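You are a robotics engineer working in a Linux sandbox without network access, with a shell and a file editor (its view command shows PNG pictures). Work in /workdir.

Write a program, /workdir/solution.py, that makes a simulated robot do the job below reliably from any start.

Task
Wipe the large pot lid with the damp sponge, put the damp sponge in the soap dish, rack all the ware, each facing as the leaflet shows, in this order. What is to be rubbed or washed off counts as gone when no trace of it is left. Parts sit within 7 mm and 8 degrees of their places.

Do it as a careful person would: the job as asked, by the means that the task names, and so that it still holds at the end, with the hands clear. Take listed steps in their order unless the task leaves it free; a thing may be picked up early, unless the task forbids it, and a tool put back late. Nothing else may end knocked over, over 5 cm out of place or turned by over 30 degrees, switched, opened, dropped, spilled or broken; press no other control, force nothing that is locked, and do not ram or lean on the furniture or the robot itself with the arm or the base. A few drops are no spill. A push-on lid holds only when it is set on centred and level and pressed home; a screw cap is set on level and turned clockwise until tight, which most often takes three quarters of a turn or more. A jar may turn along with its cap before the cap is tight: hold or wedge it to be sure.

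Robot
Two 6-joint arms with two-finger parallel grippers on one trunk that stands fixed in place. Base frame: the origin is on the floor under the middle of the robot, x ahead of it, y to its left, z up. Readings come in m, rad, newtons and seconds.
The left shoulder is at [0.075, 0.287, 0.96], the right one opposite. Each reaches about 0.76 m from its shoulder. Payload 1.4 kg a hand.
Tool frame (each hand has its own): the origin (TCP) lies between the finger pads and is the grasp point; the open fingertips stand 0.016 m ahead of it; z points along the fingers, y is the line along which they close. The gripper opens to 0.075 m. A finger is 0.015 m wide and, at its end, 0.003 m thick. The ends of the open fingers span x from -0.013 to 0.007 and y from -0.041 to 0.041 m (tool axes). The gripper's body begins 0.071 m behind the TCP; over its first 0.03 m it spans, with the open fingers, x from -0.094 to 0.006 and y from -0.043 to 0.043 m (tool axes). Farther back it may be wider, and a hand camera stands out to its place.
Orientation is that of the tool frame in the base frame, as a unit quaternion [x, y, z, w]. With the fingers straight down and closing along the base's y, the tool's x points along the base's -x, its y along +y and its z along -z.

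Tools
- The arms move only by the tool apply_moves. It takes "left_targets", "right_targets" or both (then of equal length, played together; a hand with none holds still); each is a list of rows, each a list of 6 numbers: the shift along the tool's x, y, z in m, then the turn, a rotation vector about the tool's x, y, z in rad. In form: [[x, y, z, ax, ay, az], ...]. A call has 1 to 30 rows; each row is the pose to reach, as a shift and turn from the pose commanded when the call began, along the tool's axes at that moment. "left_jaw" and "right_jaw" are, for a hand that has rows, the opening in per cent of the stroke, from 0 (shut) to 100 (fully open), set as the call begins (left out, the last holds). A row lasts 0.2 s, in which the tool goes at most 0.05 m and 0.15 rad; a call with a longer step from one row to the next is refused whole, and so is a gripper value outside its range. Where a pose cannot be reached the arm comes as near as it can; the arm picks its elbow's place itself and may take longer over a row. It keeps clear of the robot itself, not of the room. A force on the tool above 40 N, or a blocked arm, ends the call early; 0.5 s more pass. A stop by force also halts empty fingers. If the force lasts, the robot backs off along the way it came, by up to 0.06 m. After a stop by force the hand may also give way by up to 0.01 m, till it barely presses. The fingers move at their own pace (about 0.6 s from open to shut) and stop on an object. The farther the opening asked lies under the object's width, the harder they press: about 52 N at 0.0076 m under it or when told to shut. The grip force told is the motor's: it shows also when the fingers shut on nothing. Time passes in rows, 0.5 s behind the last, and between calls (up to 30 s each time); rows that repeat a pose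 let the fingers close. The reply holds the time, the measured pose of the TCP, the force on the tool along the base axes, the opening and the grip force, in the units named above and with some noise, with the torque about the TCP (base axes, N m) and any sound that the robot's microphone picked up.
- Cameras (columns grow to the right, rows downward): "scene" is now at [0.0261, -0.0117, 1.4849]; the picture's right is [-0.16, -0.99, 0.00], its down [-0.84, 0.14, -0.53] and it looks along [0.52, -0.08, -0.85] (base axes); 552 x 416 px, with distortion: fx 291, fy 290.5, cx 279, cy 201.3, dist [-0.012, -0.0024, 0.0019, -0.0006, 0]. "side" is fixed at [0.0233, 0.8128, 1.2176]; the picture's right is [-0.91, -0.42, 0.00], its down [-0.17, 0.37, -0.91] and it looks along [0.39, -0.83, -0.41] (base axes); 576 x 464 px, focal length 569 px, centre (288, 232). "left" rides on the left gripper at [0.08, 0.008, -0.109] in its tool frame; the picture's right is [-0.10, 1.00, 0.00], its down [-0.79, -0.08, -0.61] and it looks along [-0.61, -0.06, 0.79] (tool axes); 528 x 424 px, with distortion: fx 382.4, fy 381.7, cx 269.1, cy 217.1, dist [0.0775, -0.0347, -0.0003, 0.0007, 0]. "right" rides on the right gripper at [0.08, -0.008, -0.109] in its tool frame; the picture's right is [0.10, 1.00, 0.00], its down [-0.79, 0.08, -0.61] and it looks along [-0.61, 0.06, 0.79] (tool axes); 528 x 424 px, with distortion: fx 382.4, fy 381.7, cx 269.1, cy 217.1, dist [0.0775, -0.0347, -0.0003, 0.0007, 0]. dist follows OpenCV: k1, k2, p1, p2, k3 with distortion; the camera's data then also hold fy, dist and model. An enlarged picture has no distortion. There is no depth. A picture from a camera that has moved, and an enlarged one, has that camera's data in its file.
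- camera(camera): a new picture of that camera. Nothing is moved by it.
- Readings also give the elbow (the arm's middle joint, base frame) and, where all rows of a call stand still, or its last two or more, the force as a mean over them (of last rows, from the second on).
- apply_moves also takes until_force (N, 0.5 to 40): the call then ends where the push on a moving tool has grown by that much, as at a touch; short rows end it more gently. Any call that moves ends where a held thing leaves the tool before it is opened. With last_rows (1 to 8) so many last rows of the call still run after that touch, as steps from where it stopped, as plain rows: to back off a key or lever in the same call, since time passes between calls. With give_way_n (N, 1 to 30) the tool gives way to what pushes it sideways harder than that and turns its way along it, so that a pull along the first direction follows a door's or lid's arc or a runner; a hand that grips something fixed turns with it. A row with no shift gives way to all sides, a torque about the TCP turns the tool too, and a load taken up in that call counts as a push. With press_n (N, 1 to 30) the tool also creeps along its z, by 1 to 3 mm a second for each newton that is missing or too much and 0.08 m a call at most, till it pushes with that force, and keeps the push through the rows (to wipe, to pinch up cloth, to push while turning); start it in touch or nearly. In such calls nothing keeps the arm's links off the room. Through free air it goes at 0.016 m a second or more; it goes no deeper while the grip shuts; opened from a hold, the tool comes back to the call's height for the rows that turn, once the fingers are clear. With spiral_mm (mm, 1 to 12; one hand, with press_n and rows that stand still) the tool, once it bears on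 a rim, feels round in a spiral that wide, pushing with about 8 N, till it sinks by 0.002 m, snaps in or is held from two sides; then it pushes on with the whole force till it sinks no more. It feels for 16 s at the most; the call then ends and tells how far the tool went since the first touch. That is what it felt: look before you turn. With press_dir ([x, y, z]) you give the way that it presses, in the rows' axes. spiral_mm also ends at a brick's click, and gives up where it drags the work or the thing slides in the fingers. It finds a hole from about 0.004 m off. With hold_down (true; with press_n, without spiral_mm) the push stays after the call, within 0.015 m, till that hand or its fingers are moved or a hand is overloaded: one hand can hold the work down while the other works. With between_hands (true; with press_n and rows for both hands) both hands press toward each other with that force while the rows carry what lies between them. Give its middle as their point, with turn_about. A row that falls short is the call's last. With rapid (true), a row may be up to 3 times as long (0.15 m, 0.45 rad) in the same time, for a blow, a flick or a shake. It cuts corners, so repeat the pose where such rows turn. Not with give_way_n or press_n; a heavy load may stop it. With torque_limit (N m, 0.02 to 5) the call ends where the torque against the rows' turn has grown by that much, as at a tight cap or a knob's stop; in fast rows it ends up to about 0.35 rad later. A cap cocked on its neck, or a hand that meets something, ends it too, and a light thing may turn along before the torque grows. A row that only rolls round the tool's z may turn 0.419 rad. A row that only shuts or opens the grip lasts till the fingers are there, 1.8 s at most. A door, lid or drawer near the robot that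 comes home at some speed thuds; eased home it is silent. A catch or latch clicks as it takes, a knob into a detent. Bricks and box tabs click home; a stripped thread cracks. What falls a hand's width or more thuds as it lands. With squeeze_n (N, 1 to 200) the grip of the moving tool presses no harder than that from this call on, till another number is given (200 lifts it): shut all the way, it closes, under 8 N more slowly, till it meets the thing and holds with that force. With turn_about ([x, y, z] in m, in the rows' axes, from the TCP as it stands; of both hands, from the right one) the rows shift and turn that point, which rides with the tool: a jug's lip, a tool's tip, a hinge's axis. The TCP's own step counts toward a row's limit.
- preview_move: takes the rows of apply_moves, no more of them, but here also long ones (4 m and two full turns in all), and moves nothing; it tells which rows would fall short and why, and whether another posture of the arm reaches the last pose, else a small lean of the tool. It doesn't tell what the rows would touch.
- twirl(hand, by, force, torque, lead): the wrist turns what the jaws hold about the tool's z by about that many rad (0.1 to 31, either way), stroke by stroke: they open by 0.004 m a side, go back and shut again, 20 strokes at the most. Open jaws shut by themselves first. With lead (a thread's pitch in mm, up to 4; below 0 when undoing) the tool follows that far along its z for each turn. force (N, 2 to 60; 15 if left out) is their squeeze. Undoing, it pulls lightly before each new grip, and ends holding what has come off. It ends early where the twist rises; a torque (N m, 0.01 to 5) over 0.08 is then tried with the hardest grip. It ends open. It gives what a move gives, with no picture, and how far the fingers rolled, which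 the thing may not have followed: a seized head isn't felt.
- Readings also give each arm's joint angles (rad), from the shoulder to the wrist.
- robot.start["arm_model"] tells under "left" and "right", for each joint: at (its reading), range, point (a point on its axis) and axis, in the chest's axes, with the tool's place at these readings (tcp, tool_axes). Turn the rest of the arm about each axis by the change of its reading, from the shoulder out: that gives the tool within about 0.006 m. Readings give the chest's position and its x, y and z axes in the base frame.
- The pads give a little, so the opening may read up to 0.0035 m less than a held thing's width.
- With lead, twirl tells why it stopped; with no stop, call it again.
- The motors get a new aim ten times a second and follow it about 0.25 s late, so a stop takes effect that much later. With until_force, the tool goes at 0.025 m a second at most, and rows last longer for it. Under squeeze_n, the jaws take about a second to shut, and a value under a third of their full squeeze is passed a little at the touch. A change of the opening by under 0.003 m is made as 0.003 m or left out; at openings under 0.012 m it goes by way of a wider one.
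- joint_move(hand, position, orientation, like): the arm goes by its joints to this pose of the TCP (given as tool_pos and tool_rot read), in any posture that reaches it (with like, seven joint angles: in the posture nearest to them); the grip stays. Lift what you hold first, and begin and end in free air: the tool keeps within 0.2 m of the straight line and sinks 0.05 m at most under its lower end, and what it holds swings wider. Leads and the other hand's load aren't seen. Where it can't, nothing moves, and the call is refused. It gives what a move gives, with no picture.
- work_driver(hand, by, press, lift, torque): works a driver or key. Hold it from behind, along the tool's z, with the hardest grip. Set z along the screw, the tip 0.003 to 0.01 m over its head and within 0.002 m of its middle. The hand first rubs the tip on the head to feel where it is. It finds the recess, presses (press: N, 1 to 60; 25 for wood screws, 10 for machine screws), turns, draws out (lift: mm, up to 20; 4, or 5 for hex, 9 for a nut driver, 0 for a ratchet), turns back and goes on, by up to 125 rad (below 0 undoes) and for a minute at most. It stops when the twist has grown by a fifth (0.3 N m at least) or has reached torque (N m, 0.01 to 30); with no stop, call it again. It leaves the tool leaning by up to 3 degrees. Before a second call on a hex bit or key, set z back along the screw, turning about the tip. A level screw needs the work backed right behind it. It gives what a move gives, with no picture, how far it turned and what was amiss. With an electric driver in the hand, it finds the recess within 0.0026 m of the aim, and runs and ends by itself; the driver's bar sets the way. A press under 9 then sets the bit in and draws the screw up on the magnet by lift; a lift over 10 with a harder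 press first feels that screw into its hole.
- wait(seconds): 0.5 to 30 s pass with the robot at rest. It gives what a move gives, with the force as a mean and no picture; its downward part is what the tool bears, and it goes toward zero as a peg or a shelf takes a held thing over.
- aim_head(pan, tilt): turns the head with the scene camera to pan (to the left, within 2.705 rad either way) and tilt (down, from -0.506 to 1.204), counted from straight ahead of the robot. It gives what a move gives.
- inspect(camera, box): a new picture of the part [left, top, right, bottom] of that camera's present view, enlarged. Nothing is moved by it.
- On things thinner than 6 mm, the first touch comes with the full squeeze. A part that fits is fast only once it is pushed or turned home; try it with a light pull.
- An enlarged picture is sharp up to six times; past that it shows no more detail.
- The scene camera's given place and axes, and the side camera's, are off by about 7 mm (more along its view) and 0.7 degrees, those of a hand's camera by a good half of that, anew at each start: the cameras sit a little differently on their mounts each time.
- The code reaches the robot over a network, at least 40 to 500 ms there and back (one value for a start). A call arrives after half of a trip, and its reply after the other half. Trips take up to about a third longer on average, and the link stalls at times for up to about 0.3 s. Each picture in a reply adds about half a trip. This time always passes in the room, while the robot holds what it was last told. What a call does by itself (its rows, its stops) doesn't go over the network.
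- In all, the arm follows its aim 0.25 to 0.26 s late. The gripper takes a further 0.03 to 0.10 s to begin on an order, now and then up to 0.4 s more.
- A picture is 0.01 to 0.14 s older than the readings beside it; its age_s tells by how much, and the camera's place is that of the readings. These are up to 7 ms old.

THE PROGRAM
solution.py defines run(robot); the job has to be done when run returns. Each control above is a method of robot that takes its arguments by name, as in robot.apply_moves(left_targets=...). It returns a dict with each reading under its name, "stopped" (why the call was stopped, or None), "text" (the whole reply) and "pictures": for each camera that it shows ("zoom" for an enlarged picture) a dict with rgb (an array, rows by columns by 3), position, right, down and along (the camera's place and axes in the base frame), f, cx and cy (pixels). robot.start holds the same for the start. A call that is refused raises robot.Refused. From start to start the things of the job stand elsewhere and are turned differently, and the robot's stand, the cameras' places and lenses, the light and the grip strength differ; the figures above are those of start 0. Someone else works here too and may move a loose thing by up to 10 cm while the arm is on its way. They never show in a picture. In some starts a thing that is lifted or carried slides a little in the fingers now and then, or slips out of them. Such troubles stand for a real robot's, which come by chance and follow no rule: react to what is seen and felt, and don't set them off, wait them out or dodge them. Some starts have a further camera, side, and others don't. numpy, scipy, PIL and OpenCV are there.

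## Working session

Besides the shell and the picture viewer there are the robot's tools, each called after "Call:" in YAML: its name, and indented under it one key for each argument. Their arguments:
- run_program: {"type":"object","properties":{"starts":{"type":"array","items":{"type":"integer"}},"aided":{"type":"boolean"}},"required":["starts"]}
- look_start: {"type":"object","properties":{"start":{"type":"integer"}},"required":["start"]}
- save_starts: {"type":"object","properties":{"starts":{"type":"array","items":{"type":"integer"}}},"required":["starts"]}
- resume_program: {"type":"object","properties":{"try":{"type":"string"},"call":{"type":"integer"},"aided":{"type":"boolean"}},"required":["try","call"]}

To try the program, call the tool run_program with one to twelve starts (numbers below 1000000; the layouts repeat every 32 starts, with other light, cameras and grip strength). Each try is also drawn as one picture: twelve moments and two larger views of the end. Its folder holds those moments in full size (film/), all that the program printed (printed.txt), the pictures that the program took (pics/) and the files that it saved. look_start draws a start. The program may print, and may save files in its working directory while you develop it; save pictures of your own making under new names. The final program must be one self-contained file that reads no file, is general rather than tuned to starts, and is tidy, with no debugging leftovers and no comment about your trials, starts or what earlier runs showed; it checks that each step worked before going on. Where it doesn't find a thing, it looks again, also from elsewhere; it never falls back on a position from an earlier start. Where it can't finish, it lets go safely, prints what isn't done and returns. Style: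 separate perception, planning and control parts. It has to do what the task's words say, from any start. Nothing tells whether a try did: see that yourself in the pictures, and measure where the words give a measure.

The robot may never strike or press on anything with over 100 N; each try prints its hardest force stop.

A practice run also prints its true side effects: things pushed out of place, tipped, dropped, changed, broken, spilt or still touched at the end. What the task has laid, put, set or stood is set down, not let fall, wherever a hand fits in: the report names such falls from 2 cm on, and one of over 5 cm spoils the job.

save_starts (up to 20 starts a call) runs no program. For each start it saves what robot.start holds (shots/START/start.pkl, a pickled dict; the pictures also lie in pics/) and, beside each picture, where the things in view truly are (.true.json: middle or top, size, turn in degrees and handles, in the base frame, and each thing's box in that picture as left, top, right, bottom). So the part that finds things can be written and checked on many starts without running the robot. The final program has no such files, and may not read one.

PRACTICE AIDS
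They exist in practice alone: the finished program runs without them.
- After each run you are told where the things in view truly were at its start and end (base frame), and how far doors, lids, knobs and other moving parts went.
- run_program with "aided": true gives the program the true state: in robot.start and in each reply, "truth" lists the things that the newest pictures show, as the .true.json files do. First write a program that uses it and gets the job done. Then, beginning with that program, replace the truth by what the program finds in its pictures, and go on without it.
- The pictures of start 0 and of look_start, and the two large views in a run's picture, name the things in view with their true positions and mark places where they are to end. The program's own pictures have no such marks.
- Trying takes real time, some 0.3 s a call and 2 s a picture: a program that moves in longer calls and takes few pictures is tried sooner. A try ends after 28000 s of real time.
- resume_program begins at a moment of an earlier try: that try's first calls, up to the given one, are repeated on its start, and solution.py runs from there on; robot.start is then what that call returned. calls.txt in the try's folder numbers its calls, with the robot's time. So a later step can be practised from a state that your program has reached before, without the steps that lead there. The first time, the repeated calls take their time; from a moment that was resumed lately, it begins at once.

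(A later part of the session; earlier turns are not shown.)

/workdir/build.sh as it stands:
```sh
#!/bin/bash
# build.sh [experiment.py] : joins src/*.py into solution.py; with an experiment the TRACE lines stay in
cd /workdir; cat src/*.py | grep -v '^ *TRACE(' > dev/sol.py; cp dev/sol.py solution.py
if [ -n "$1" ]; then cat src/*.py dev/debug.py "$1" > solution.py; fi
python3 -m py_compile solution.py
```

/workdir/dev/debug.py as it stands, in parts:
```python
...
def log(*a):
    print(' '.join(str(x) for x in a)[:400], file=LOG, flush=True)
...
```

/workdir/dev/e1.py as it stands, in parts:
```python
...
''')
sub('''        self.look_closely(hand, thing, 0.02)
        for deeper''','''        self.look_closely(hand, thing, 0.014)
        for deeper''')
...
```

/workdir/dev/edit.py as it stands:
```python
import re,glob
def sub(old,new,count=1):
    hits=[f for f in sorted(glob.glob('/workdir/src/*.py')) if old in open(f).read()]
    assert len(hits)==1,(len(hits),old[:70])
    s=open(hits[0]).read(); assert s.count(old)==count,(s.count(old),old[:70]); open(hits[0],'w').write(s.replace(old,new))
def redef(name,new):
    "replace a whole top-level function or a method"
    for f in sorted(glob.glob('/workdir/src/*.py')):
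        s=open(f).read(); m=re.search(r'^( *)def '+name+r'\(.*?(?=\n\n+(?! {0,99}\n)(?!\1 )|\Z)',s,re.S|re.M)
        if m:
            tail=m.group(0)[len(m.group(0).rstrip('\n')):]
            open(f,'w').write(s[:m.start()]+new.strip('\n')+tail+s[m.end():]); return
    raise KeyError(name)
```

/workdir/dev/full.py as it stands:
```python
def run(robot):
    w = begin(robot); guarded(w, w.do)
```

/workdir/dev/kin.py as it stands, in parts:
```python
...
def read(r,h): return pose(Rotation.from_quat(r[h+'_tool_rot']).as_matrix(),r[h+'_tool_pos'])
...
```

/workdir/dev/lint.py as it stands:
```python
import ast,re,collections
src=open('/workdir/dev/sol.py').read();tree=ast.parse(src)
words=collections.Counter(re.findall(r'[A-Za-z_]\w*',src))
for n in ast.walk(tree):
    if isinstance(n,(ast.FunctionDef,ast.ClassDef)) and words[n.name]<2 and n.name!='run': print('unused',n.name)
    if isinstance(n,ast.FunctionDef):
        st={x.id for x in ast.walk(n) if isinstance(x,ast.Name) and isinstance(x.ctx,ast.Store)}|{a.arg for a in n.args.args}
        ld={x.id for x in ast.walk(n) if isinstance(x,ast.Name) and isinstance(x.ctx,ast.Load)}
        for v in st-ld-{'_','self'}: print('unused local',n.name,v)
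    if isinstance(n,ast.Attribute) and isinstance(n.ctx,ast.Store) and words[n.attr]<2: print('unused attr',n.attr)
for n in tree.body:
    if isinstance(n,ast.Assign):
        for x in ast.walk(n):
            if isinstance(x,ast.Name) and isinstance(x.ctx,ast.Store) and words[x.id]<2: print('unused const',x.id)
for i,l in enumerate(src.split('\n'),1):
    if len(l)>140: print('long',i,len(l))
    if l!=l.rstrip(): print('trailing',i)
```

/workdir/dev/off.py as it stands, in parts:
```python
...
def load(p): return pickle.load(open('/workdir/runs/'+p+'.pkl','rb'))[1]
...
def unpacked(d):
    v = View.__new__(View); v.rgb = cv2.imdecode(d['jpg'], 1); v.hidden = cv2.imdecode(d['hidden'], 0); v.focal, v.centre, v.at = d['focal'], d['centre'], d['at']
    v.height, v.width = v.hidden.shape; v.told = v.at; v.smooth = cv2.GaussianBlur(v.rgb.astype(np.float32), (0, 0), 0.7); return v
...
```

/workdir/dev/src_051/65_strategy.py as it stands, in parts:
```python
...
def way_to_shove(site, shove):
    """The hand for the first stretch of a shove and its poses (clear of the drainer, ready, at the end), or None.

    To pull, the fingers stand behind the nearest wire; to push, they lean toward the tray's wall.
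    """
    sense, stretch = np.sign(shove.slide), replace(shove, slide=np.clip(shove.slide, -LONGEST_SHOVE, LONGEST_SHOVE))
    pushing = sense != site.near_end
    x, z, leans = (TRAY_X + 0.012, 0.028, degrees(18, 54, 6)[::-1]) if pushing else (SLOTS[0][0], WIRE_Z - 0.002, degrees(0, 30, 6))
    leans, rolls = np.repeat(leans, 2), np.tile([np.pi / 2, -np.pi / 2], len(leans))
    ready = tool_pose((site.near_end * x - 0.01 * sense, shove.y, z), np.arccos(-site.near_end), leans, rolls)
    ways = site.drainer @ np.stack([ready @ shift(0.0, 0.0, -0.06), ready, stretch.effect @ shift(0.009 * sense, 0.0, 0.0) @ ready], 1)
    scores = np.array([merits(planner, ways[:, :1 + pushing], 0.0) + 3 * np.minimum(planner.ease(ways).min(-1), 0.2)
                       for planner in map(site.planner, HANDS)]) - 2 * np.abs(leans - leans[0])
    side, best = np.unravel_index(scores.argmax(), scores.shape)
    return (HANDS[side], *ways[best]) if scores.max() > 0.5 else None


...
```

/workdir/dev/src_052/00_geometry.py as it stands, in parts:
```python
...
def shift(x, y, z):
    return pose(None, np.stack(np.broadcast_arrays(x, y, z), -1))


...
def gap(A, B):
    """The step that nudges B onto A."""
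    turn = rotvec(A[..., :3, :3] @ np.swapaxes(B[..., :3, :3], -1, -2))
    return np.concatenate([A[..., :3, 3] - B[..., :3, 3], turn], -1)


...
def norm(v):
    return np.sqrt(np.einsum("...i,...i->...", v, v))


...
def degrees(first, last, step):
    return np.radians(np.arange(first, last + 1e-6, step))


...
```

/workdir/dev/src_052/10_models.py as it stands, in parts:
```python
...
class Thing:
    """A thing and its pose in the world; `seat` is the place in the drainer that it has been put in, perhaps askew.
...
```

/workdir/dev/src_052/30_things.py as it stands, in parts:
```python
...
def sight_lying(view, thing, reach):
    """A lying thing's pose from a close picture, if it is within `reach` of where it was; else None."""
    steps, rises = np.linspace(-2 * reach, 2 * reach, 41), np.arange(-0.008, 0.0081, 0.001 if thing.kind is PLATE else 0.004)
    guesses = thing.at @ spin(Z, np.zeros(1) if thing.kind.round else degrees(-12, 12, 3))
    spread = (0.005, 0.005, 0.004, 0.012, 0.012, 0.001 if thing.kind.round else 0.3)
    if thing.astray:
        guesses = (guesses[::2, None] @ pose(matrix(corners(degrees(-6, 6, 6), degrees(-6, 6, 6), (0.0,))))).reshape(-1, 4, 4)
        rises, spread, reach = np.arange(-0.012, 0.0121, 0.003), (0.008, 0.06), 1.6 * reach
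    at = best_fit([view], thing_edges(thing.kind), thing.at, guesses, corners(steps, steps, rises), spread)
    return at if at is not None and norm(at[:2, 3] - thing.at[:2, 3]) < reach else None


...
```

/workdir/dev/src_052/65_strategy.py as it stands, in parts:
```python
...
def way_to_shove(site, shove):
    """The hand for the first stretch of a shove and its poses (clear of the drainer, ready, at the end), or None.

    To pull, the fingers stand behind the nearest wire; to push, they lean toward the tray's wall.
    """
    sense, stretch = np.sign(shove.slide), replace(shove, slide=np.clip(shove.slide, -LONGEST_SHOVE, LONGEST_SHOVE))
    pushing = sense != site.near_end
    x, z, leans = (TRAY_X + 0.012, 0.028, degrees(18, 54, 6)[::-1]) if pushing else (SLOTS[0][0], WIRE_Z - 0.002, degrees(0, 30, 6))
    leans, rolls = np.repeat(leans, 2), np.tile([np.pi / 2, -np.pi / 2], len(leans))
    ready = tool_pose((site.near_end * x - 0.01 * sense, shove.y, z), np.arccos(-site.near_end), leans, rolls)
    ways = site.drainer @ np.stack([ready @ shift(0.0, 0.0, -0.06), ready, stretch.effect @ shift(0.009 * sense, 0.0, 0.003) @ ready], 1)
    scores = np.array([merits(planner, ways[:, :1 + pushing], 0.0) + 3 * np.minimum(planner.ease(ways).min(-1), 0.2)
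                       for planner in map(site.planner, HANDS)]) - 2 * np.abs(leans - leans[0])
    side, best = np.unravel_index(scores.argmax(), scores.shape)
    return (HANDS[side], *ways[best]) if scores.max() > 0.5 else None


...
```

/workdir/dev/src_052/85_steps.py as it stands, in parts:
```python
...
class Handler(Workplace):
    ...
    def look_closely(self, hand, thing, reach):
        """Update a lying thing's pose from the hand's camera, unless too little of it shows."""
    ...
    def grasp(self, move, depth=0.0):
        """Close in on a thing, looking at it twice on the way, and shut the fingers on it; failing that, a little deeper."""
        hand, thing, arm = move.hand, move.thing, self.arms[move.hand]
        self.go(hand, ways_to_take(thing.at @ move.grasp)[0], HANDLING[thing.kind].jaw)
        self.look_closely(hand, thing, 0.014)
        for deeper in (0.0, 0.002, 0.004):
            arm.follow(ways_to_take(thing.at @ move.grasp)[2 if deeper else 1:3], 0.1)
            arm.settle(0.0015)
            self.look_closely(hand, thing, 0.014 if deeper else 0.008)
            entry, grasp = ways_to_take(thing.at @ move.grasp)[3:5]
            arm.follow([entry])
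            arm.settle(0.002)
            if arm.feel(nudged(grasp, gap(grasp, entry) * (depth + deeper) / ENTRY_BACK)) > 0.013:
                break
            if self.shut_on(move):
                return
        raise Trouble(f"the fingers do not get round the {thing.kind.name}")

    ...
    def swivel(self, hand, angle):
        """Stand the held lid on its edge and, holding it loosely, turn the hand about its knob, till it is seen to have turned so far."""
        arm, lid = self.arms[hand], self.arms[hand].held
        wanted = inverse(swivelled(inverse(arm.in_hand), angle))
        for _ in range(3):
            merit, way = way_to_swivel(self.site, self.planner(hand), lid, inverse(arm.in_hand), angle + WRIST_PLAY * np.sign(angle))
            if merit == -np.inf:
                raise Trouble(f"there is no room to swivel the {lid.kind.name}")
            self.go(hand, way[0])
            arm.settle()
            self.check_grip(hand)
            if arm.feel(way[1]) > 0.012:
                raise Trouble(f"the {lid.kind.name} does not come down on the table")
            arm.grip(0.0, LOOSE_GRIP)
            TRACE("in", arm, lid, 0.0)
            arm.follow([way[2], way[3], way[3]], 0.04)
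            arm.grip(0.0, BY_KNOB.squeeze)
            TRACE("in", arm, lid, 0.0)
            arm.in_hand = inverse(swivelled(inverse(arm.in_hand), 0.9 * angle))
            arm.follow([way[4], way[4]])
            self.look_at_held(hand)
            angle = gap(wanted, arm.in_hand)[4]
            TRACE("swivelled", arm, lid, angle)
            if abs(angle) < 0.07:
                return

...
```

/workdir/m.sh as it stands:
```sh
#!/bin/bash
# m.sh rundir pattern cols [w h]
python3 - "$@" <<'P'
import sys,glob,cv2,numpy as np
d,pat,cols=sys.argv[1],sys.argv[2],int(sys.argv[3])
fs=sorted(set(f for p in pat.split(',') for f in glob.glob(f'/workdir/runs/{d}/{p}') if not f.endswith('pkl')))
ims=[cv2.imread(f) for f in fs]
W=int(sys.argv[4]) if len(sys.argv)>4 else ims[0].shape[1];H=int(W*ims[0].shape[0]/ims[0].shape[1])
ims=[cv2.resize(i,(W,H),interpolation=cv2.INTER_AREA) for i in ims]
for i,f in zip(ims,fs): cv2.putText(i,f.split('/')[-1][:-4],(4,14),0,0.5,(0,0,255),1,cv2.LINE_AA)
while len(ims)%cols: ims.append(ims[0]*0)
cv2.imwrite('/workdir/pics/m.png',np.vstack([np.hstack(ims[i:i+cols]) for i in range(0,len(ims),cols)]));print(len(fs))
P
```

View /workdir/pics/m.png

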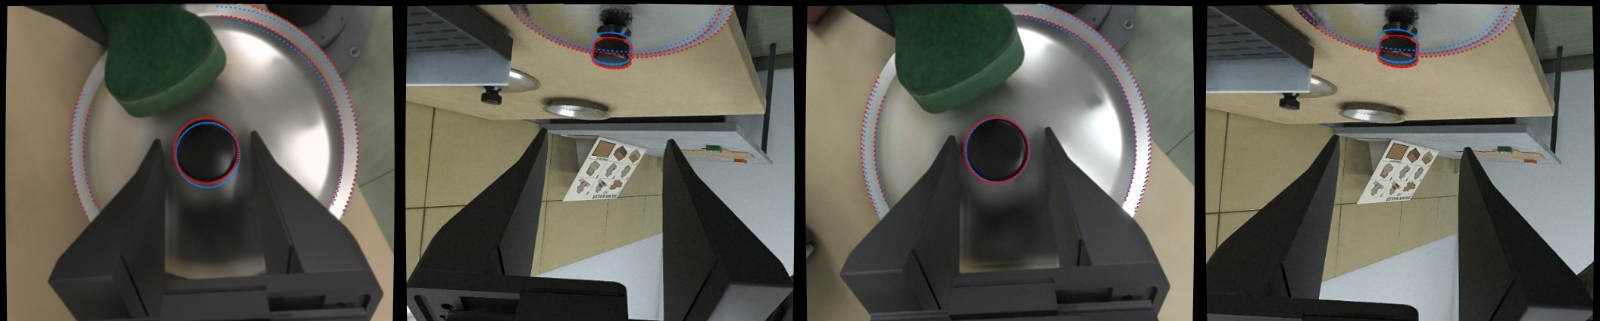

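```bash
cd /workdir && grep -m1 -A24 "PULL Shove" runs/052_start146/log.txt | grep -E "dragged|drawn" | cut -c1-120; grep -m1 -A24 "PULL Shove" runs/052_start144/log.txt | grep -E "dragged|drawn" | awk 'NR%2==1' | cut -c1-120; grep -h drawn runs/052_start1{40,44,49,51,66}/log.txt;  python3 - <<'EOF'
import re,glob,numpy as np
d=[];low=[]
for f in sorted(glob.glob('/workdir/runs/0[45]*/log.txt')):
    L=open(f).read().split('\n')
    for a,b in zip(L,L[1:]):
        m=re.match(r'\s+fit ying (.*?) (-?\d\.\d\d) \[(.*?)\]',b)
        if m:
            v=np.array(m.group(3).split(),float);s=float(m.group(2));o=np.hypot(*v[:2])
            if a.startswith('MOVE') and s>0.55: d.append((o,f.split('/')[-2],m.group(1)))
            if s<0.42 and o<3: low.append((s,f.split('/')[-2],m.group(1),b.split()[-1]))
print(len(d),np.percentile([x[0] for x in d],(50,90,99)),[(round(o,1),r,k) for o,r,k in sorted(d)[-14:]])
print(sorted(low))
EOF
./m.sh 052_start143 'd015*.jpg,d016*.jpg,d017*.jpg' 3 1500
```

```text
    dragged [ 3.9  0.5 -1.1] [ 2.8 -0.1 -0.4 -2.1 -7.1  0.2] [ 557.  -177.6   60.8]
    dragged [ 4.4  0.2 -0.8] [  7.2   0.4   0.3  -4.3 -21.4   6.1] [ 555.8 -175.5   61.7]
    dragged [ 5.2  0.2 -0.6] [ 10.1  -0.3   1.5   2.6 -37.9  10.9] [ 553.2 -174.7   63.1]
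    dragged [ 5.9 -0.6  0.1] [ 11.7   1.2   3.2   3.8 -45.3   8.2] [ 549.2 -171.6   65. ]
    dragged [ 8.4 -0.1  0.1] [ 12.6   2.4   4.5   1.5 -51.8   8.2] [ 544.6 -168.9   66.4]
    dragged [ 7.8 -1.4  1.6] [ 14.    2.3   4.1   0.8 -59.7  13.3] [ 540.4 -167.4   66.1]
    dragged [8.6 1.1 4.6] [ 13.9   2.8   4.5   9.4 -56.9  13.9] [ 534.7 -165.4   66.8]
    dragged [10.5  0.2  5.7] [ 12.8   2.9   4.    7.2 -56.1  16.2] [ 528.1 -163.7   66.4]
    dragged [10.2  0.3  8.5] [ 13.2   3.1   3.6   2.  -55.5  17.1] [ 522.9 -161.9   66.1]
    dragged [10.8  1.9 10. ] [ 12.3   2.6   3.3   8.7 -55.6  16.3] [ 516.5 -160.9   66. ]
    dragged [9.4 0.3 8.1] [ 10.9   3.3   2.6   5.2 -37.8   7.1] [ 509.5 -158.6   65.5]
    dragged [11.2 -0.3  9.9] [ 10.1   2.1   1.5   3.6 -40.1  11.3] [ 503.1 -158.2   64.6]
    dragged [11.8  0.5  9.9] [  8.6   2.2   0.4   8.1 -34.6  10.5] [ 496.1 -156.6   63.6]
    dragged [11.9  1.3 11.6] [  6.5   2.2   0.3   7.3 -27.1  10.2] [ 488.4 -155.    63.7]
    dragged [12.5 -0.1 11.5] [  7.4   1.4  -1.    7.4 -23.3  11.9] [ 483.7 -154.3   62.6]
  drawn [ 0.4 -0.4  1.1] [  67.7   13.1   13.3   24.8 -287.1   56.8]
    dragged [ 2.5  0.5 -2.2] [ 1.2 -0.6  1.3  3.3 -6.  -4.4] [ 506.3 -110.1   66.4]
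    dragged [ 3.3  1.2 -1.7] [  5.5  -1.2   2.2  -3.4 -24.8   0.6] [ 505.3 -108.9   67.2]
    dragged [ 5.2 -1.8 -0.4] [  9.4  -1.9   2.7  -2.8 -41.5  10.4] [ 503.9 -107.7   67.6]
    dragged [ 6.6 -0.7 -0.7] [ 10.9  -0.    4.6  -5.  -47.3  12.3] [ 500.1 -104.    69.4]
    dragged [3.4 1.9 0.7] [  4.6   2.3   1.7  10.4 -15.6   3.4] [570.6 -48.1  64. ]
    dragged [ 7.1  2.8 -0.1] [ 11.5   4.5   3.8  24.2 -47.2   2.5] [565.9 -48.8  66.5]
    dragged [8.7 3.1 0.8] [ 12.4   4.7   5.8  18.4 -54.    4. ] [555.1 -51.4  68.9]
    dragged [8.5 1.3 2.9] [ 11.6   4.1   7.2   7.1 -52.9   6.6] [542.7 -54.7  70.7]
    dragged [10.8  2.5  3.4] [  6.5   1.5   7.1   0.4 -27.9   4.9] [526.  -60.2  71. ]
    dragged [4.9 0.7 6.5] [ 0.1  0.3  7.7 -4.5 -0.5  3.9] [519.5 -61.4  71.6]
  drawn [10.1 -1.   7.1] [  52.3  -13.9   15.4  -43.3 -218.1  -34.8]
  drawn [8.3 1.  4.4] [  42.8   -9.1   13.4  -22.1 -175.7  -24.7]
  drawn [4.9 0.7 6.5] [  37.1   13.5   17.7   43.4 -157.4   20.6]
  drawn [ 8.  -1.2  4. ] [  41.1  -11.6   19.6  -36.2 -175.4  -22.1]
  drawn [7.5 1.  3.6] [  33.2   -2.6   14.6   -8.4 -145.7  -15. ]
  drawn [14.3 -3.7 15.8] [  67.2  -15.9   12.   -44.3 -279.8  -60.5]
921 [2.14009346 4.55411901 8.7738413 ] [(np.float64(8.0), '052_start143', 'plate'), (np.float64(8.1), '041_start68', 'sponge'), (np.float64(8.4), '052_start149', 'plate'), (np.float64(8.4), '052_start140', 'cutlery cup'), (np.float64(8.9), '041_start69', 'sponge'), (np.float64(9.0), '052_start144', 'sponge'), (np.float64(9.4), '042_start82', 'sponge'), (np.float64(10.0), '042_start88', 'sponge'), (np.float64(10.6), '052_start145', 'sponge'), (np.float64(12.6), '041_start72', 'sponge'), (np.float64(12.8), '042_start79', 'small lid'), (np.float64(14.8), '052_start143', 'small lid'), (np.float64(17.5), '052_start143',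 'small lid'), (np.float64(29.3), '052_start144', 'tumbler')]
[(-0.07, '042_start85', 'large lid', 'd014'), (0.0, '049_start82', 'bowl', 'd109'), (0.0, '049_start82', 'bowl', 'd127'), (0.01, '049_start82', 'bowl', 'd100'), (0.03, '041_start78', 'large lid', 'd003'), (0.12, '041_start73', 'plate', 'd077'), (0.2, '045_start98', 'tumbler', 'd155'), (0.21, '041_start67', 'plate', 'd092'), (0.23, '040_start36', 'tumbler', 'd070'), (0.28, '049_start82', 'tumbler', 'd047'), (0.29, '049_start82', 'tumbler', 'd053'), (0.31, '049_start82', 'tumbler', 'd065'), (0.32, '052_start143', 'large lid', 'd017'), (0.34, '040_start34', 'bowl', 'd074'), (0.34, '041_start66', 'small lid', 'd075'), (0.36, '050_start50', 'large lid', 'd156'), (0.41, '051_start16', 'tumbler', 'd023')]
3
```

View /workdir/pics/m.png

```text
read_image /workdir/pics/m.png failed: ret.returncode=1, ret.stderr=b'convert: the picture is 4500x1181 pixels; each side may be at most 4096\n'
```

```bash
cd /workdir && ./m.sh 052_start143 'd016*.jpg,d017*.jpg,d054*.jpg' 3 480; grep -m16 sighted runs/052_start143/log.txt | cut -c1-90; grep -n -A50 "^class Calibration" src/40_kinematics.py | cut -c1-170 | cut -d- -f2-; grep -n -B1 -A14 "^SLOTS\|^WIRE_Z\|^TRAY_X" src/10_models.py | cut -c1-190 | head -40
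```

```text
3
   sighted 0.99 1254 [ 11.4  16.5   2.4  71.7  73.9 -25.5]
   sighted 0.90 1445 [ 12.1  -2.8  -5.3  -5.5   7.5 -18.9]
   sighted 0.92 1291 [ 1.4  1.2  1.9 -5.9 -2.8  7. ]
   sighted 0.98 789 [ 1.6  1.   0.5 -0.1  5.   1.7]
   sighted
   sighted 0.84 1224 [-0.7  3.3 -0.9  3.  -1.6  4.8]
   sighted 0.98 1328 [ 0.3 -0.  -1.6  2.   3.5  0.2]
   sighted 0.98 715 [ 0.9 -0.1  0.7 -1.1 -0.4  1.4]
   sighted 0.97 998 [  0.2   9.5  -7.   18.4  21.  -28.8]
   sighted 0.99 699 [ 6.7 -1.   0.3  2.1 -0.4 10.5]
   sighted 0.92 924 [ 2.4 -2.2 -1.  11.4  8.5 11.2]
   sighted 0.98 1213 [ 3.9 -3.8 -1.2 -0.7 -2.  -2.4]
   sighted 0.97 448 [-0.5 -1.  -1.2  0.3  0.7 -1.9]
   sighted 0.96 937 [ 1.  -0.6 -1.7 -2.1  0.9  2.8]
   sighted 0.97 1047 [-1.8 -0.3 -3.   1.7  1.3  5. ]
   sighted
64:class Calibration:
    """Where an arm truly is for given joint readings, learnt from what its camera sights.

    Unknowns: the pose of the arm's foot, joint offsets, joint sag and the camera's mount.
    """

    SPREAD = np.r_[[0.01] * 3, [0.02] * 3, [0.03] * 6, 1e-6, 0.001, 0.002, 0.006, 0.02, 1e-6, [0.005] * 3, [0.008] * 3]
    USUAL = np.r_[np.zeros(12), 0.0, 0.0005, 0.001, 0.006, 0.02, 0.0, np.zeros(6)]
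    PLAY = np.diag([0.0008] * 3 + [0.003] * 3) ** 2

    def __init__(self, hand, base, mount):
        self.hand, self.base, self.nominal_mount = hand, base, mount
        self.values = self.USUAL.copy()
        self.sightings, self.mount_fit = [], None

    def foot(self, values=None):
        """The transform from the base frame to the world, as this arm stands in it."""
        values = self.values if values is None else values
        root = pose(None, arm_root(self.hand))
        return self.base @ nudged(root, values[:6]) @ inverse(root)

    def mount(self, values=None):
        return nudged(self.nominal_mount, (self.values if values is None else values)[18:])

    def true_joints(self, q, values=None):
        values = self.values if values is None else values
        return q + values[6:12] + values[12:18] * gravity_loads(q)

    def tool(self, q, values=None):
        """The tool's pose in the world for joint readings."""
        return self.foot(values) @ forward(self.hand, self.true_joints(np.asarray(q, float), values))

    def joints(self, T):
        """Joint readings for tool poses in the world, and the reach to spare (m)."""
        true, spare = backward(self.hand, inverse(self.foot()) @ T)
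        q = 2 * true - self.true_joints(true)
        return q + true - self.true_joints(q), spare

    def add(self, q, fit, drainer):
        """Learn from the camera's pose as fitted in the drainer's frame."""
        turn = np.kron(np.eye(2), drainer[:3, :3])
        covariance = turn @ np.linalg.inv(fit.information + np.eye(6)) @ turn.T + self.PLAY
        self.sightings.append((q, drainer @ fit.at, np.linalg.cholesky(np.linalg.inv(covariance)).T))
        self.solve()

    def residuals(self, values):
        """Weighted misses: six for each sighting, then those of the mount and of the usual values."""
        out = []
        if self.sightings:
            q, seen, weights = (np.array(column) for column in zip(*self.sightings))
            out.append((weights @ gap(self.tool(q, values) @ self.mount(values), seen)[..., None]).ravel())
6-# y toward the wire slots.
7:TRAY_X, TRAY_Y, TRAY_FLOOR, TRAY_WALL = 0.139, 0.222, 0.0153, 0.0472
8-SLOT_Y, WIRE_Z, WIRE_RADIUS = 0.121, 0.0629, 0.0021
9:SLOTS = ((0.1251, 0.1015, 0.093), (0.0641, 0.0384, 0.078), (-0.0011, -0.0247, 0.078),
10-         (-0.0513, -0.0749, 0.078), (-0.1015, -0.1251, 0.078))  # rear wire, front wire, half length
11-PEG_YS = (-0.0209, -0.0981, -0.1753)
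12-TALL_PEG, SHORT_PEG = (0.0, 0.022, 0.0071, 0.0653), (-0.0925, 0.0255, 0.012, 0.0374)  # x, foot, tip, top
13-RING_AT, RING_RADIUS, RING_TOP = (0.0922, -0.0981), 0.0336, 0.0444
14-
15-
16-def drainer_white_parts():
17-    """The drainer's white pieces, each as the corners of a convex body."""
18-    parts = []
19-    for k, (rear, front, half) in enumerate(SLOTS):
20-        for side in (-1, 1):
21-            bend = [(0.0, WIRE_Z), (half - 0.007, WIRE_Z), (half - 0.002, WIRE_Z - 0.002),
22-                    (half, WIRE_Z - 0.007), (half, TRAY_FLOOR)]
23-            for x in (rear, front):
```

View /workdir/pics/m.png

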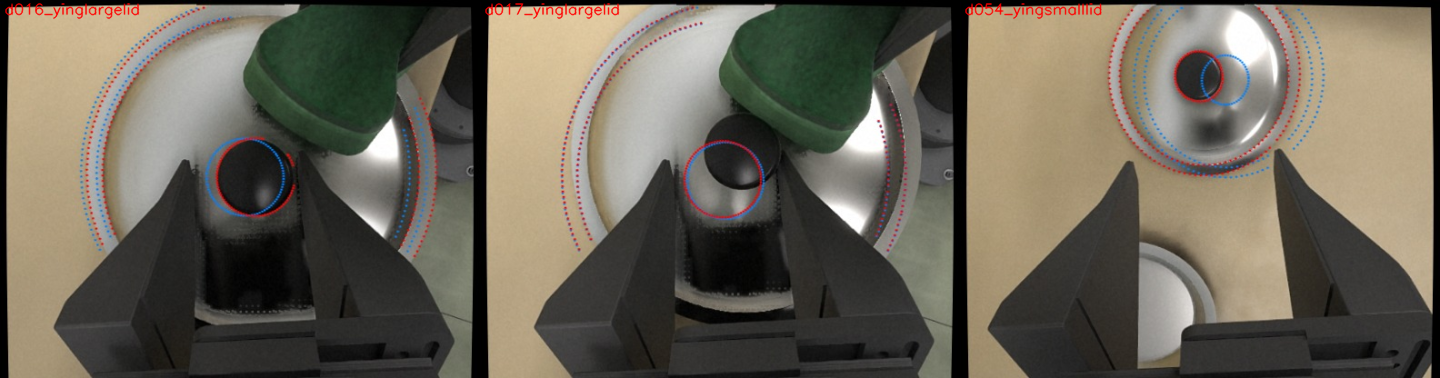

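```bash
cd /workdir/dev && cat > e.py <<'EOF'
from edit import *
sub("np.linspace(-2 * reach, 2 * reach, 41)","np.linspace(-1, 1, 49) * (reach + 0.01)")
sub("        self.look_closely(hand, thing, 0.014)\n","        self.look_closely(hand, thing, 0.02)\n")
sub("self.look_closely(hand, thing, 0.014 if deeper else 0.008)","self.look_closely(hand, thing, 0.014 if deeper else 0.009)")
sub("shift(0.009 * sense, 0.0, 0.003)","shift(0.009 * sense, 0.0, 0.0)")
sub("WIRE_Z - 0.002, degrees(0, 30, 6))","WIRE_Z - 0.004, degrees(0, 30, 6))")
sub("if abs(angle) < 0.07:","if abs(angle) < 0.08:")
EOF
python3 e.py && cd .. && ./build.sh && cd dev && cat > t83.py <<'EOF'
from off import *
import re
n=bad=0;t0=time.time()
for f in sorted(glob.glob('/workdir/runs/052*/log.txt')+glob.glob('/workdir/runs/042*/log.txt'))[int(sys.argv[1])::2]:
    Ls=open(f).read().split('\n');d=os.path.dirname(f)
    for a,b in zip(Ls,Ls[1:]):
        if not b.startswith('   fit ying'): continue
        g=glob.glob(d+'/'+b.split()[-1]+'_ying*.pkl')
        if not g: continue
        p=pickle.load(open(g[0],'rb'));second='fit ying' in a and a.split()[2]==b.split()[2]
        at=sight_lying(unpacked(p['views'][0]),Thing(K[p['kind']],p['guess'],astray=p['guess'][2,2]<0.99),0.009 if second else 0.02)
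        n+=1;old=p['score']>0.35
        if (at is None)==old or at is not None and norm(gap(at,p['at'])[:3])>0.0015:
            bad+=1;print(d[-12:],b.strip()[9:],'second' if second else '',None if at is None else gap(at,p['guess'])[:3]*1000)
print(n,bad,time.time()-t0)
EOF
export OMP_NUM_THREADS=1; python3 t83.py 0 > /tmp/a.txt & python3 t83.py 1 > /tmp/b.txt; wait; cat /tmp/a.txt /tmp/b.txt | cut -c1-150 | tail -50
```

```text
/042_start89 large lid 0.31 [-2.1  2.3 -0.5 -2.1 -7.6 -0. ] d017  [  2.59 -13.87   0.82]
/042_start89 sponge 0.92 [ -0.6  -0.1  -0.8   3.4 -14.1  24.3] d034 second [0.41 0.3  0.47]
052_start140 tumbler 0.74 [  0.5  -0.2  -1.4   4.4 -10.8   0. ] d047  [ 0.04 -1.76 -0.93]
052_start140 tumbler 0.59 [ 3.2 -2.1 -2.8  8.4 -2.2 -0. ] d053 second [ 0.71 -2.28 -2.65]
052_start142 bowl 0.76 [ 3.  -1.9  1.5  2.3 -1.4  0. ] d066  [ 5.47  4.99 -3.37]
052_start142 bowl 0.67 [ 1.  -1.5  2.5  2.7 -6.1 -0. ] d091 second [3.42 2.25 0.64]
052_start144 sponge 0.76 [-4.6  2.4  0.5 21.6  0.  -9.8] d009  [-5.97  1.61 -0.23]
052_start144 sponge 0.71 [ 0.8 -0.5  2.7 19.7  2.8  3.2] d010 second [0.47 1.02 2.91]
052_start144 sponge 0.87 [-1.  -8.9 -5.3 -1.8 -9.  20.6] d024  [-0.06 -7.55 -1.99]
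052_start144 tumbler 0.56 [ 25.5 -14.5   3.2   1.1  -9.5  -0. ] d035  None
052_start144 tumbler 0.59 [-1.1  1.6 -0.1 -2.7  4.3 -0. ] d048  [-2.72  1.25  0.22]
052_start144 bowl 0.62 [-0.4 -1.6  1.3 -4.   2.8  0. ] d059 second [-0.69  1.39  1.88]
052_start146 sponge 0.63 [ 0.6  0.8  1.4  7.6  3.7 -1.7] d011  [0.06 8.7  2.84]
052_start146 sponge 0.75 [-1.3  7.2  4.1 34.5 12.  -4. ] d012 second [-1.68  6.55  2.62]
052_start146 soap dish 0.88 [-0.  -2.7 -5.9  7.   1.3  1.4] d027  [-1.2   0.78 -0.71]
052_start149 sponge 0.69 [-5.9  4.2 -0.1 12.2 -5.8 25.3] d025  [-4.37  5.93  1.48]
052_start149 bowl 0.67 [-0.   0.4 -2.7  2.9  0.6  0. ] d070  [-3.04 -1.6  -0.43]
052_start149 tumbler 0.68 [ 7.7 10.1  3.8 -6.5 -1.9 -0. ] d102 second None
052_start166 soap dish 0.92 [  1.7   0.2  -0.1   0.9   2.1 -16.6] d027  [ 2.51 -2.73 -0.18]
619 24 250.2574644088745
/042_start80 sponge 0.88 [  1.9  -0.5   1.3   1.6 -16.3  -7.5] d025 second [ 2.08 -2.2   1.4 ]
/042_start80 bowl 0.69 [ 3.8  1.9  3.2 -8.1  3.7  0. ] d056  [3.46 0.02 2.15]
/042_start83 sponge 0.80 [-3.5  2.  -1.4 28.1  6.2 -3.9] d006  [-3.87  3.66 -1.49]
/042_start83 bowl 0.69 [-2.2 -4.7  3.3  0.5 -9.1 -0. ] d056  [-0.69 -3.43  2.44]
/042_start83 plate 0.79 [ 7.1 -9.8 -0.1  2.3 -0.2 -0. ] d084  [ 1.25 -8.28  2.15]
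/042_start85 sponge 0.81 [ 0.6  3.7  4.2 30.3 -6.  -6.6] d011  [0.74 4.28 2.77]
/042_start85 sponge 0.74 [-1.8  2.  -3.1  8.7 -4.9  5. ] d035  [ 0.17  2.97 -2.1 ]
/042_start85 sponge 0.70 [  0.7   0.2   2.1   7.5 -12.8  -2.2] d036 second [1.62 0.82 3.24]
/042_start88 sponge 0.85 [-1.1 -1.3 -2.8 -6.9 -2.3  1.3] d002  [0.3  0.67 4.56]
/042_start88 soap dish 0.71 [ 0.7 -0.3 -5.7 -0.8 -2.3 -7.2] d025  [-0.18 -1.34 -0.46]
/042_start88 bowl 0.72 [  0.3   0.9   3.3 -13.5   2.1  -0. ] d065  [ 0.15 -1.07  0.95]
/042_start88 bowl 0.68 [ 1.5 -3.4  1.9 -4.7  0.4 -0. ] d089  [ 1.34 -5.59  0.56]
/042_start91 sponge 0.64 [-2.4  6.7  0.3  7.2  2.5 -6.7] d011  [-3.3   4.32 -0.35]
/042_start91 sponge 0.67 [-2.9 -5.8 -1.3 24.8 -3.8 -2.8] d012 second [-2.37 -3.44  0.1 ]
/042_start91 tumbler 0.84 [-3.2 -5.6 -1.3 11.5 -2.9  0. ] d057  [-1.13 -3.17  1.01]
/042_start91 bowl 0.74 [-1.8  1.6  2.  -7.9  1.2 -0. ] d072  [-1.95 -3.23 -2.07]
/042_start91 cutlery cup 0.94 [ 0.3 -0.4  2.5  2.  18.   0. ] d092  [ 1.95 -0.4   1.7 ]
/042_start95 sponge 0.71 [ 0.7  0.2  1.8  2.  -3.5  2.5] d007 second [ 2.26 -1.2   2.28]
/042_start95 bowl 0.75 [ 1.6  2.6  0.4 -0.9 -8.   0. ] d079  [ 2.16  1.49 -0.54]
052_start141 large lid 0.81 [  1.  -14.1   2.   16.5  -5.3  -0. ] d016  [ -0.85 -13.69  -3.4 ]
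052_start143 large lid 0.32 [ 0.6 -0.3 -0.1 -3.9 12.9 -0. ] d017  [ -2.59 -12.73   1.85]
052_start145 large lid 0.84 [-4.1 -0.3 -4.   5.9 17.  -0. ] d012  [-3.2  -0.09 -0.51]
052_start145 large lid 0.84 [-2.   0.3 -4.4  6.2 23.  -0. ] d013  [-1.02  0.41 -0.61]
052_start147 sponge 0.67 [ 1.6  3.3  1.  -6.1 -7.9 -7.4] d021 second [-0.43 -1.74  1.94]
052_start147 bowl 0.68 [ 1.9  2.1  4.8 -2.1  5.6 -0. ] d083 second [ 0.96 -0.51  3.79]
052_start178 sponge 0.80 [ 0.7 -3.5 -2.3 -0.1 -5.3 -0.7] d008  [-0.44 -4.16 -0.5 ]
052_start178 sponge 0.70 [ -2.6   6.1   2.7  22.3 -12.2  16.3] d011  [-1.76  4.58  2.45]
052_start178 large lid 0.86 [ 0.1 -0.3  2.1 -0.9  6.7  0. ] d021  [-0.69 -0.15 -0.75]
052_start178 cutlery cup 0.92 [ 1.  -1.2 -2.8  6.   7.1  0. ] d048  [-2.2  -1.06 -1.41]
633 29 232.61208772659302
```

```bash
cd /workdir && ./build.sh dev/full.py && python3 dev/lint.py; df -h /workdir | tail -1; du -sh runs
```

```text
/dev/vda        252G   18G   64G  23% /
17G	runs
```

Call:
run_program:
  starts: [210,181,148,150,152,153,154,155,156,157,158,159]

```text
start 210: the program ran to its end; ended at 2222 s after 1393 calls; force stops 0; side effects: none; picture: runs/053_start210/film.png
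truly, at the start (base frame, m): 
truly, at the end (base frame, m): damp sponge middle [0.353, 0.047, 0.76]; large pot lid middle [0.566, -0.134, 0.84], turned 143.0 degrees; soap dish top [0.354, 0.046, 0.744], turned -94.0 degrees; dish drainer middle [0.637, 0.0, 0.773], turned 101.0 degrees; small pot lid middle [0.641, 0.34, 0.76], turned -172.0 degrees; steel snack plate middle [0.725, -0.105, 0.827], turned 60.0 degrees; steel snack plate middle [0.775, -0.096, 0.827], turned -71.0 degrees; steel snack plate middle [0.676, -0.114, 0.827], turned -94.0 degrees; steel tea tumbler middle [0.605, 0.173, 0.799], turned 28.0 degrees; steel tea tumbler middle [0.63, 0.023, 0.799], turned 145.0 degrees; steel tea tumbler middle [0.618, 0.099, 0.799], turned 134.0 degrees; steel chutney bowl middle [0.722, 0.036, 0.774], turned 144.0 degrees; steel chutney bowl middle [0.697, 0.189, 0.774], turned 39.0 degrees; steel chutney bowl middle [0.709, 0.111, 0.774], turned 178.0 degrees; cutlery cup middle [0.527, 0.082, 0.801], turned -4.0 degrees
undone: ['racking a small lid']

start 181: the program ran to its end; ended at 1590 s after 1066 calls; force stops 0; side effects: none; picture: runs/053_start181/film.png
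truly, at the start (base frame, m): 
truly, at the end (base frame, m): damp sponge middle [0.438, 0.029, 0.76]; large pot lid middle [0.761, 0.139, 0.84], turned 109.0 degrees; soap dish top [0.438, 0.025, 0.744], turned -91.0 degrees; dish drainer middle [0.671, 0.016, 0.773], turned -88.0 degrees; small pot lid middle [0.7, 0.138, 0.826], turned 150.0 degrees; steel snack plate middle [0.649, 0.135, 0.828], turned -175.0 degrees; steel snack plate middle [0.599, 0.133, 0.828], turned -67.0 degrees; steel snack plate middle [0.549, 0.131, 0.827], turned -90.0 degrees; steel tea tumbler middle [0.673, -0.004, 0.799], turned 74.0 degrees; steel tea tumbler middle [0.682, -0.16, 0.799], turned 122.0 degrees; steel tea tumbler middle [0.677, -0.083, 0.799], turned 43.0 degrees; steel chutney bowl middle [0.588, -0.167, 0.774], turned -137.0 degrees; steel chutney bowl middle [0.582, -0.008, 0.774], turned 60.0 degrees; steel chutney bowl middle [0.587, -0.086, 0.774], turned 83.0 degrees; cutlery cup middle [0.765, -0.273, 0.785], turned 69.0 degrees
Trouble: the fingers do not get at the drainer.
Trouble: the cutlery cup does not go into its place.
undone: ['racking a cutlery cup']

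start 148: the program ran to its end; ended at 1284 s after 786 calls; force stops 0; side effects: none; picture: runs/053_start148/film.png
truly, at the start (base frame, m): 
truly, at the end (base frame, m): damp sponge middle [0.346, 0.076, 0.76]; large pot lid middle [0.684, 0.168, 0.841], turned -73.0 degrees; soap dish top [0.345, 0.077, 0.744], turned -100.0 degrees; dish drainer middle [0.597, 0.042, 0.773], turned -86.0 degrees; small pot lid middle [0.624, 0.164, 0.826], turned 64.0 degrees; steel snack plate middle [0.572, 0.16, 0.828], turned -86.0 degrees; steel snack plate middle [0.477, 0.154, 0.828], turned -82.0 degrees; steel snack plate middle [0.523, 0.157, 0.828], turned 88.0 degrees; steel tea tumbler middle [0.61, -0.134, 0.799], turned 99.0 degrees; steel tea tumbler middle [0.602, 0.02, 0.799], turned 127.0 degrees; steel tea tumbler middle [0.607, -0.057, 0.799], turned 73.0 degrees; steel chutney bowl middle [0.517, -0.137, 0.774], turned -167.0 degrees; steel chutney bowl middle [0.512, -0.061, 0.774], turned 80.0 degrees; steel chutney bowl middle [0.509, 0.016, 0.774], turned 165.0 degrees; cutlery cup middle [0.696, -0.05, 0.801], turned -95.0 degrees
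Trouble: the bowl is not where it was.
undone: []

start 150: the program ran to its end; ended at 1260 s after 884 calls; force stops 0; side effects: none; picture: runs/053_start150/film.png
truly, at the start (base frame, m): 
truly, at the end (base frame, m): damp sponge middle [0.33, 0.016, 0.76]; large pot lid middle [0.702, 0.077, 0.841], turned 125.0 degrees; soap dish top [0.332, 0.016, 0.744], turned -108.0 degrees; dish drainer middle [0.612, -0.045, 0.773], turned -88.0 degrees; small pot lid middle [0.643, 0.076, 0.826], turned 78.0 degrees; steel snack plate middle [0.591, 0.074, 0.828], turned -97.0 degrees; steel snack plate middle [0.541, 0.072, 0.827], turned -80.0 degrees; steel snack plate middle [0.491, 0.071, 0.827], turned 100.0 degrees; steel tea tumbler middle [0.618, -0.146, 0.799], turned 51.0 degrees; steel tea tumbler middle [0.621, -0.221, 0.799], turned 126.0 degrees; steel tea tumbler middle [0.614, -0.067, 0.799], turned 52.0 degrees; steel chutney bowl middle [0.524, -0.145, 0.774], turned -146.0 degrees; steel chutney bowl middle [0.525, -0.224, 0.774], turned 74.0 degrees; steel chutney bowl middle [0.524, -0.07, 0.774], turned -164.0 degrees; cutlery cup middle [0.709, -0.141, 0.801], turned 72.0 degrees
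undone: []

start 152: the program ran to its end; ended at 1468 s after 957 calls; force stops 0; side effects: none; picture: runs/053_start152/film.png
truly, at the start (base frame, m): 
truly, at the end (base frame, m): damp sponge middle [0.379, 0.07, 0.76]; large pot lid middle [0.699, 0.115, 0.841], turned -123.0 degrees; soap dish top [0.378, 0.072, 0.744], turned 0.0 degrees; dish drainer middle [0.608, -0.007, 0.773], turned -89.0 degrees; small pot lid middle [0.64, 0.114, 0.826], turned 69.0 degrees; steel snack plate middle [0.588, 0.113, 0.828], turned 104.0 degrees; steel snack plate middle [0.538, 0.112, 0.827], turned -81.0 degrees; steel snack plate middle [0.488, 0.111, 0.828], turned -59.0 degrees; steel tea tumbler middle [0.613, -0.181, 0.799], turned 118.0 degrees; steel tea tumbler middle [0.607, -0.029, 0.799], turned -138.0 degrees; steel tea tumbler middle [0.612, -0.104, 0.799], turned 69.0 degrees; steel chutney bowl middle [0.519, -0.182, 0.774], turned 88.0 degrees; steel chutney bowl middle [0.517, -0.03, 0.774], turned 52.0 degrees; steel chutney bowl middle [0.52, -0.105, 0.774], turned -148.0 degrees; cutlery cup middle [0.703, -0.104, 0.801], turned -55.0 degrees
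undone: []

start 153: the program ran to its end; ended at 1295 s after 814 calls; force stops 0; side effects: none; picture: runs/053_start153/film.png
truly, at the start (base frame, m): 
truly, at the end (base frame, m): damp sponge middle [0.388, 0.001, 0.76]; large pot lid middle [0.694, 0.07, 0.841], turned -82.0 degrees; soap dish top [0.387, -0.003, 0.744], turned -88.0 degrees; dish drainer middle [0.6, -0.05, 0.773], turned -90.0 degrees; small pot lid middle [0.634, 0.07, 0.826], turned 97.0 degrees; steel snack plate middle [0.583, 0.07, 0.828], turned 100.0 degrees; steel snack plate middle [0.483, 0.07, 0.828], turned -90.0 degrees; steel snack plate middle [0.533, 0.07, 0.828], turned -67.0 degrees; steel tea tumbler middle [0.601, -0.07, 0.799], turned 80.0 degrees; steel tea tumbler middle [0.602, -0.147, 0.799], turned 64.0 degrees; steel tea tumbler middle [0.602, -0.226, 0.799], turned 153.0 degrees; steel chutney bowl middle [0.51, -0.071, 0.774], turned -172.0 degrees; steel chutney bowl middle [0.511, -0.147, 0.774], turned 177.0 degrees; steel chutney bowl middle [0.508, -0.225, 0.774], turned 111.0 degrees; cutlery cup middle [0.691, -0.149, 0.801], turned 118.0 degrees
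Trouble: the bowl is not in the fingers.
undone: []

start 154: the program ran to its end; ended at 1416 s after 959 calls; force stops 0; side effects: none; picture: runs/053_start154/film.png
truly, at the start (base frame, m): 
truly, at the end (base frame, m): damp sponge middle [0.371, -0.017, 0.76]; large pot lid middle [0.692, 0.06, 0.841], turned -80.0 degrees; soap dish top [0.371, -0.015, 0.744], turned -84.0 degrees; dish drainer middle [0.596, -0.059, 0.773], turned -91.0 degrees; small pot lid middle [0.632, 0.061, 0.826], turned -41.0 degrees; steel snack plate middle [0.581, 0.061, 0.827], turned -96.0 degrees; steel snack plate middle [0.531, 0.062, 0.827], turned -90.0 degrees; steel snack plate middle [0.481, 0.062, 0.828], turned 91.0 degrees; steel tea tumbler middle [0.597, -0.08, 0.799], turned 33.0 degrees; steel tea tumbler middle [0.597, -0.158, 0.799], turned 105.0 degrees; steel tea tumbler middle [0.596, -0.234, 0.799], turned 103.0 degrees; steel chutney bowl middle [0.502, -0.156, 0.774], turned -138.0 degrees; steel chutney bowl middle [0.504, -0.233, 0.774], turned 10.0 degrees; steel chutney bowl middle [0.504, -0.08, 0.774], turned 54.0 degrees; cutlery cup middle [0.686, -0.159, 0.801], turned 143.0 degrees
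Trouble: the small lid is not where it was.
undone: []

start 155: the program ran to its end; ended at 1571 s after 1059 calls; force stops 0; side effects: none; picture: runs/053_start155/film.png
truly, at the start (base frame, m): 
truly, at the end (base frame, m): damp sponge middle [0.324, 0.102, 0.76]; large pot lid middle [0.634, 0.173, 0.84], turned -96.0 degrees; soap dish top [0.326, 0.103, 0.744], turned -86.0 degrees; dish drainer middle [0.539, 0.052, 0.773], turned -90.0 degrees; small pot lid middle [0.574, 0.173, 0.826], turned 86.0 degrees; steel snack plate middle [0.522, 0.172, 0.827], turned -85.0 degrees; steel snack plate middle [0.422, 0.172, 0.828], turned 93.0 degrees; steel snack plate middle [0.473, 0.172, 0.828], turned 18.0 degrees; steel tea tumbler middle [0.538, -0.124, 0.799], turned 138.0 degrees; steel tea tumbler middle [0.54, 0.033, 0.799], turned 154.0 degrees; steel tea tumbler middle [0.541, -0.045, 0.799], turned 89.0 degrees; steel chutney bowl middle [0.449, -0.121, 0.774], turned -144.0 degrees; steel chutney bowl middle [0.448, 0.032, 0.774], turned 88.0 degrees; steel chutney bowl middle [0.45, -0.044, 0.774], turned 95.0 degrees; cutlery cup middle [0.633, -0.046, 0.801], turned -151.0 degrees
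Trouble: the sponge is not where it was.
Trouble: the small lid is not where it was.
undone: []

start 156: the program ran to its end; ended at 1178 s after 855 calls; force stops 0; side effects: none; picture: runs/053_start156/film.png
truly, at the start (base frame, m): 
truly, at the end (base frame, m): damp sponge middle [0.325, -0.085, 0.76]; large pot lid middle [0.655, -0.042, 0.841], turned -89.0 degrees; soap dish top [0.325, -0.083, 0.744], turned -89.0 degrees; dish drainer middle [0.557, -0.16, 0.773], turned -92.0 degrees; small pot lid middle [0.595, -0.04, 0.826], turned 7.0 degrees; steel snack plate middle [0.544, -0.039, 0.828], turned 90.0 degrees; steel snack plate middle [0.444, -0.036, 0.828], turned -73.0 degrees; steel snack plate middle [0.494, -0.038, 0.828], turned -73.0 degrees; steel tea tumbler middle [0.555, -0.258, 0.799], turned 129.0 degrees; steel tea tumbler middle [0.558, -0.181, 0.799], turned 94.0 degrees; steel tea tumbler middle [0.554, -0.336, 0.799], turned 134.0 degrees; steel chutney bowl middle [0.465, -0.254, 0.774], turned 127.0 degrees; steel chutney bowl middle [0.46, -0.333, 0.774], turned -103.0 degrees; steel chutney bowl middle [0.465, -0.178, 0.774], turned -141.0 degrees; cutlery cup middle [0.647, -0.26, 0.801], turned 97.0 degrees
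undone: []

start 157: the program ran to its end; ended at 1351 s after 1066 calls; force stops 0; side effects: none; picture: runs/053_start157/film.png
truly, at the start (base frame, m): 
truly, at the end (base frame, m): damp sponge middle [0.432, -0.015, 0.76]; large pot lid middle [0.747, 0.067, 0.841], turned -94.0 degrees; soap dish top [0.433, -0.016, 0.744], turned -94.0 degrees; dish drainer middle [0.652, -0.052, 0.773], turned -90.0 degrees; small pot lid middle [0.688, 0.068, 0.826], turned 75.0 degrees; steel snack plate middle [0.636, 0.068, 0.828], turned 84.0 degrees; steel snack plate middle [0.586, 0.068, 0.828], turned -84.0 degrees; steel snack plate middle [0.536, 0.068, 0.828], turned 87.0 degrees; steel tea tumbler middle [0.651, -0.075, 0.799], turned 131.0 degrees; steel tea tumbler middle [0.653, -0.227, 0.799], turned 101.0 degrees; steel tea tumbler middle [0.653, -0.152, 0.799], turned 128.0 degrees; steel chutney bowl middle [0.559, -0.229, 0.774], turned 110.0 degrees; steel chutney bowl middle [0.562, -0.072, 0.774], turned 55.0 degrees; steel chutney bowl middle [0.561, -0.148, 0.774], turned 111.0 degrees; cutlery cup middle [0.744, -0.153, 0.801], turned 177.0 degrees
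Trouble: the tumbler is not where it was.
undone: []

start 158: the program ran to its end; ended at 1542 s after 980 calls; force stops 0; side effects: none; picture: runs/053_start158/film.png
truly, at the start (base frame, m): 
truly, at the end (base frame, m): damp sponge middle [0.377, -0.029, 0.76]; large pot lid middle [0.725, 0.056, 0.841], turned 123.0 degrees; soap dish top [0.381, -0.029, 0.744], turned -178.0 degrees; dish drainer middle [0.622, -0.056, 0.773], turned -94.0 degrees; small pot lid middle [0.665, 0.061, 0.826], turned -107.0 degrees; steel snack plate middle [0.613, 0.065, 0.828], turned -81.0 degrees; steel snack plate middle [0.514, 0.072, 0.827], turned -97.0 degrees; steel snack plate middle [0.564, 0.069, 0.828], turned -96.0 degrees; steel tea tumbler middle [0.615, -0.153, 0.799], turned 116.0 degrees; steel tea tumbler middle [0.61, -0.232, 0.799], turned 118.0 degrees; steel tea tumbler middle [0.623, -0.078, 0.799], turned 81.0 degrees; steel chutney bowl middle [0.525, -0.146, 0.774], turned -144.0 degrees; steel chutney bowl middle [0.518, -0.224, 0.774], turned 93.0 degrees; steel chutney bowl middle [0.532, -0.07, 0.774], turned -171.0 degrees; cutlery cup middle [0.707, -0.161, 0.801], turned -83.0 degrees
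Trouble: the plate is not where it was.
undone: []

start 159: the program ran to its end; ended at 1256 s after 875 calls; force stops 0; side effects: none; picture: runs/053_start159/film.png
truly, at the start (base frame, m): 
truly, at the end (base frame, m): damp sponge middle [0.393, -0.02, 0.76]; large pot lid middle [0.738, 0.029, 0.84], turned -96.0 degrees; soap dish top [0.398, -0.021, 0.744], turned 166.0 degrees; dish drainer middle [0.639, -0.087, 0.773], turned -92.0 degrees; small pot lid middle [0.678, 0.032, 0.826], turned 94.0 degrees; steel snack plate middle [0.576, 0.036, 0.828], turned -95.0 degrees; steel snack plate middle [0.527, 0.037, 0.828], turned 83.0 degrees; steel snack plate middle [0.627, 0.034, 0.827], turned -51.0 degrees; steel tea tumbler middle [0.638, -0.183, 0.799], turned 145.0 degrees; steel tea tumbler middle [0.64, -0.109, 0.799], turned 166.0 degrees; steel tea tumbler middle [0.632, -0.263, 0.799], turned 136.0 degrees; steel chutney bowl middle [0.546, -0.182, 0.774], turned -131.0 degrees; steel chutney bowl middle [0.543, -0.257, 0.774], turned -39.0 degrees; steel chutney bowl middle [0.547, -0.106, 0.774], turned -153.0 degrees; cutlery cup middle [0.729, -0.189, 0.801], turned -93.0 degrees
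undone: []
```

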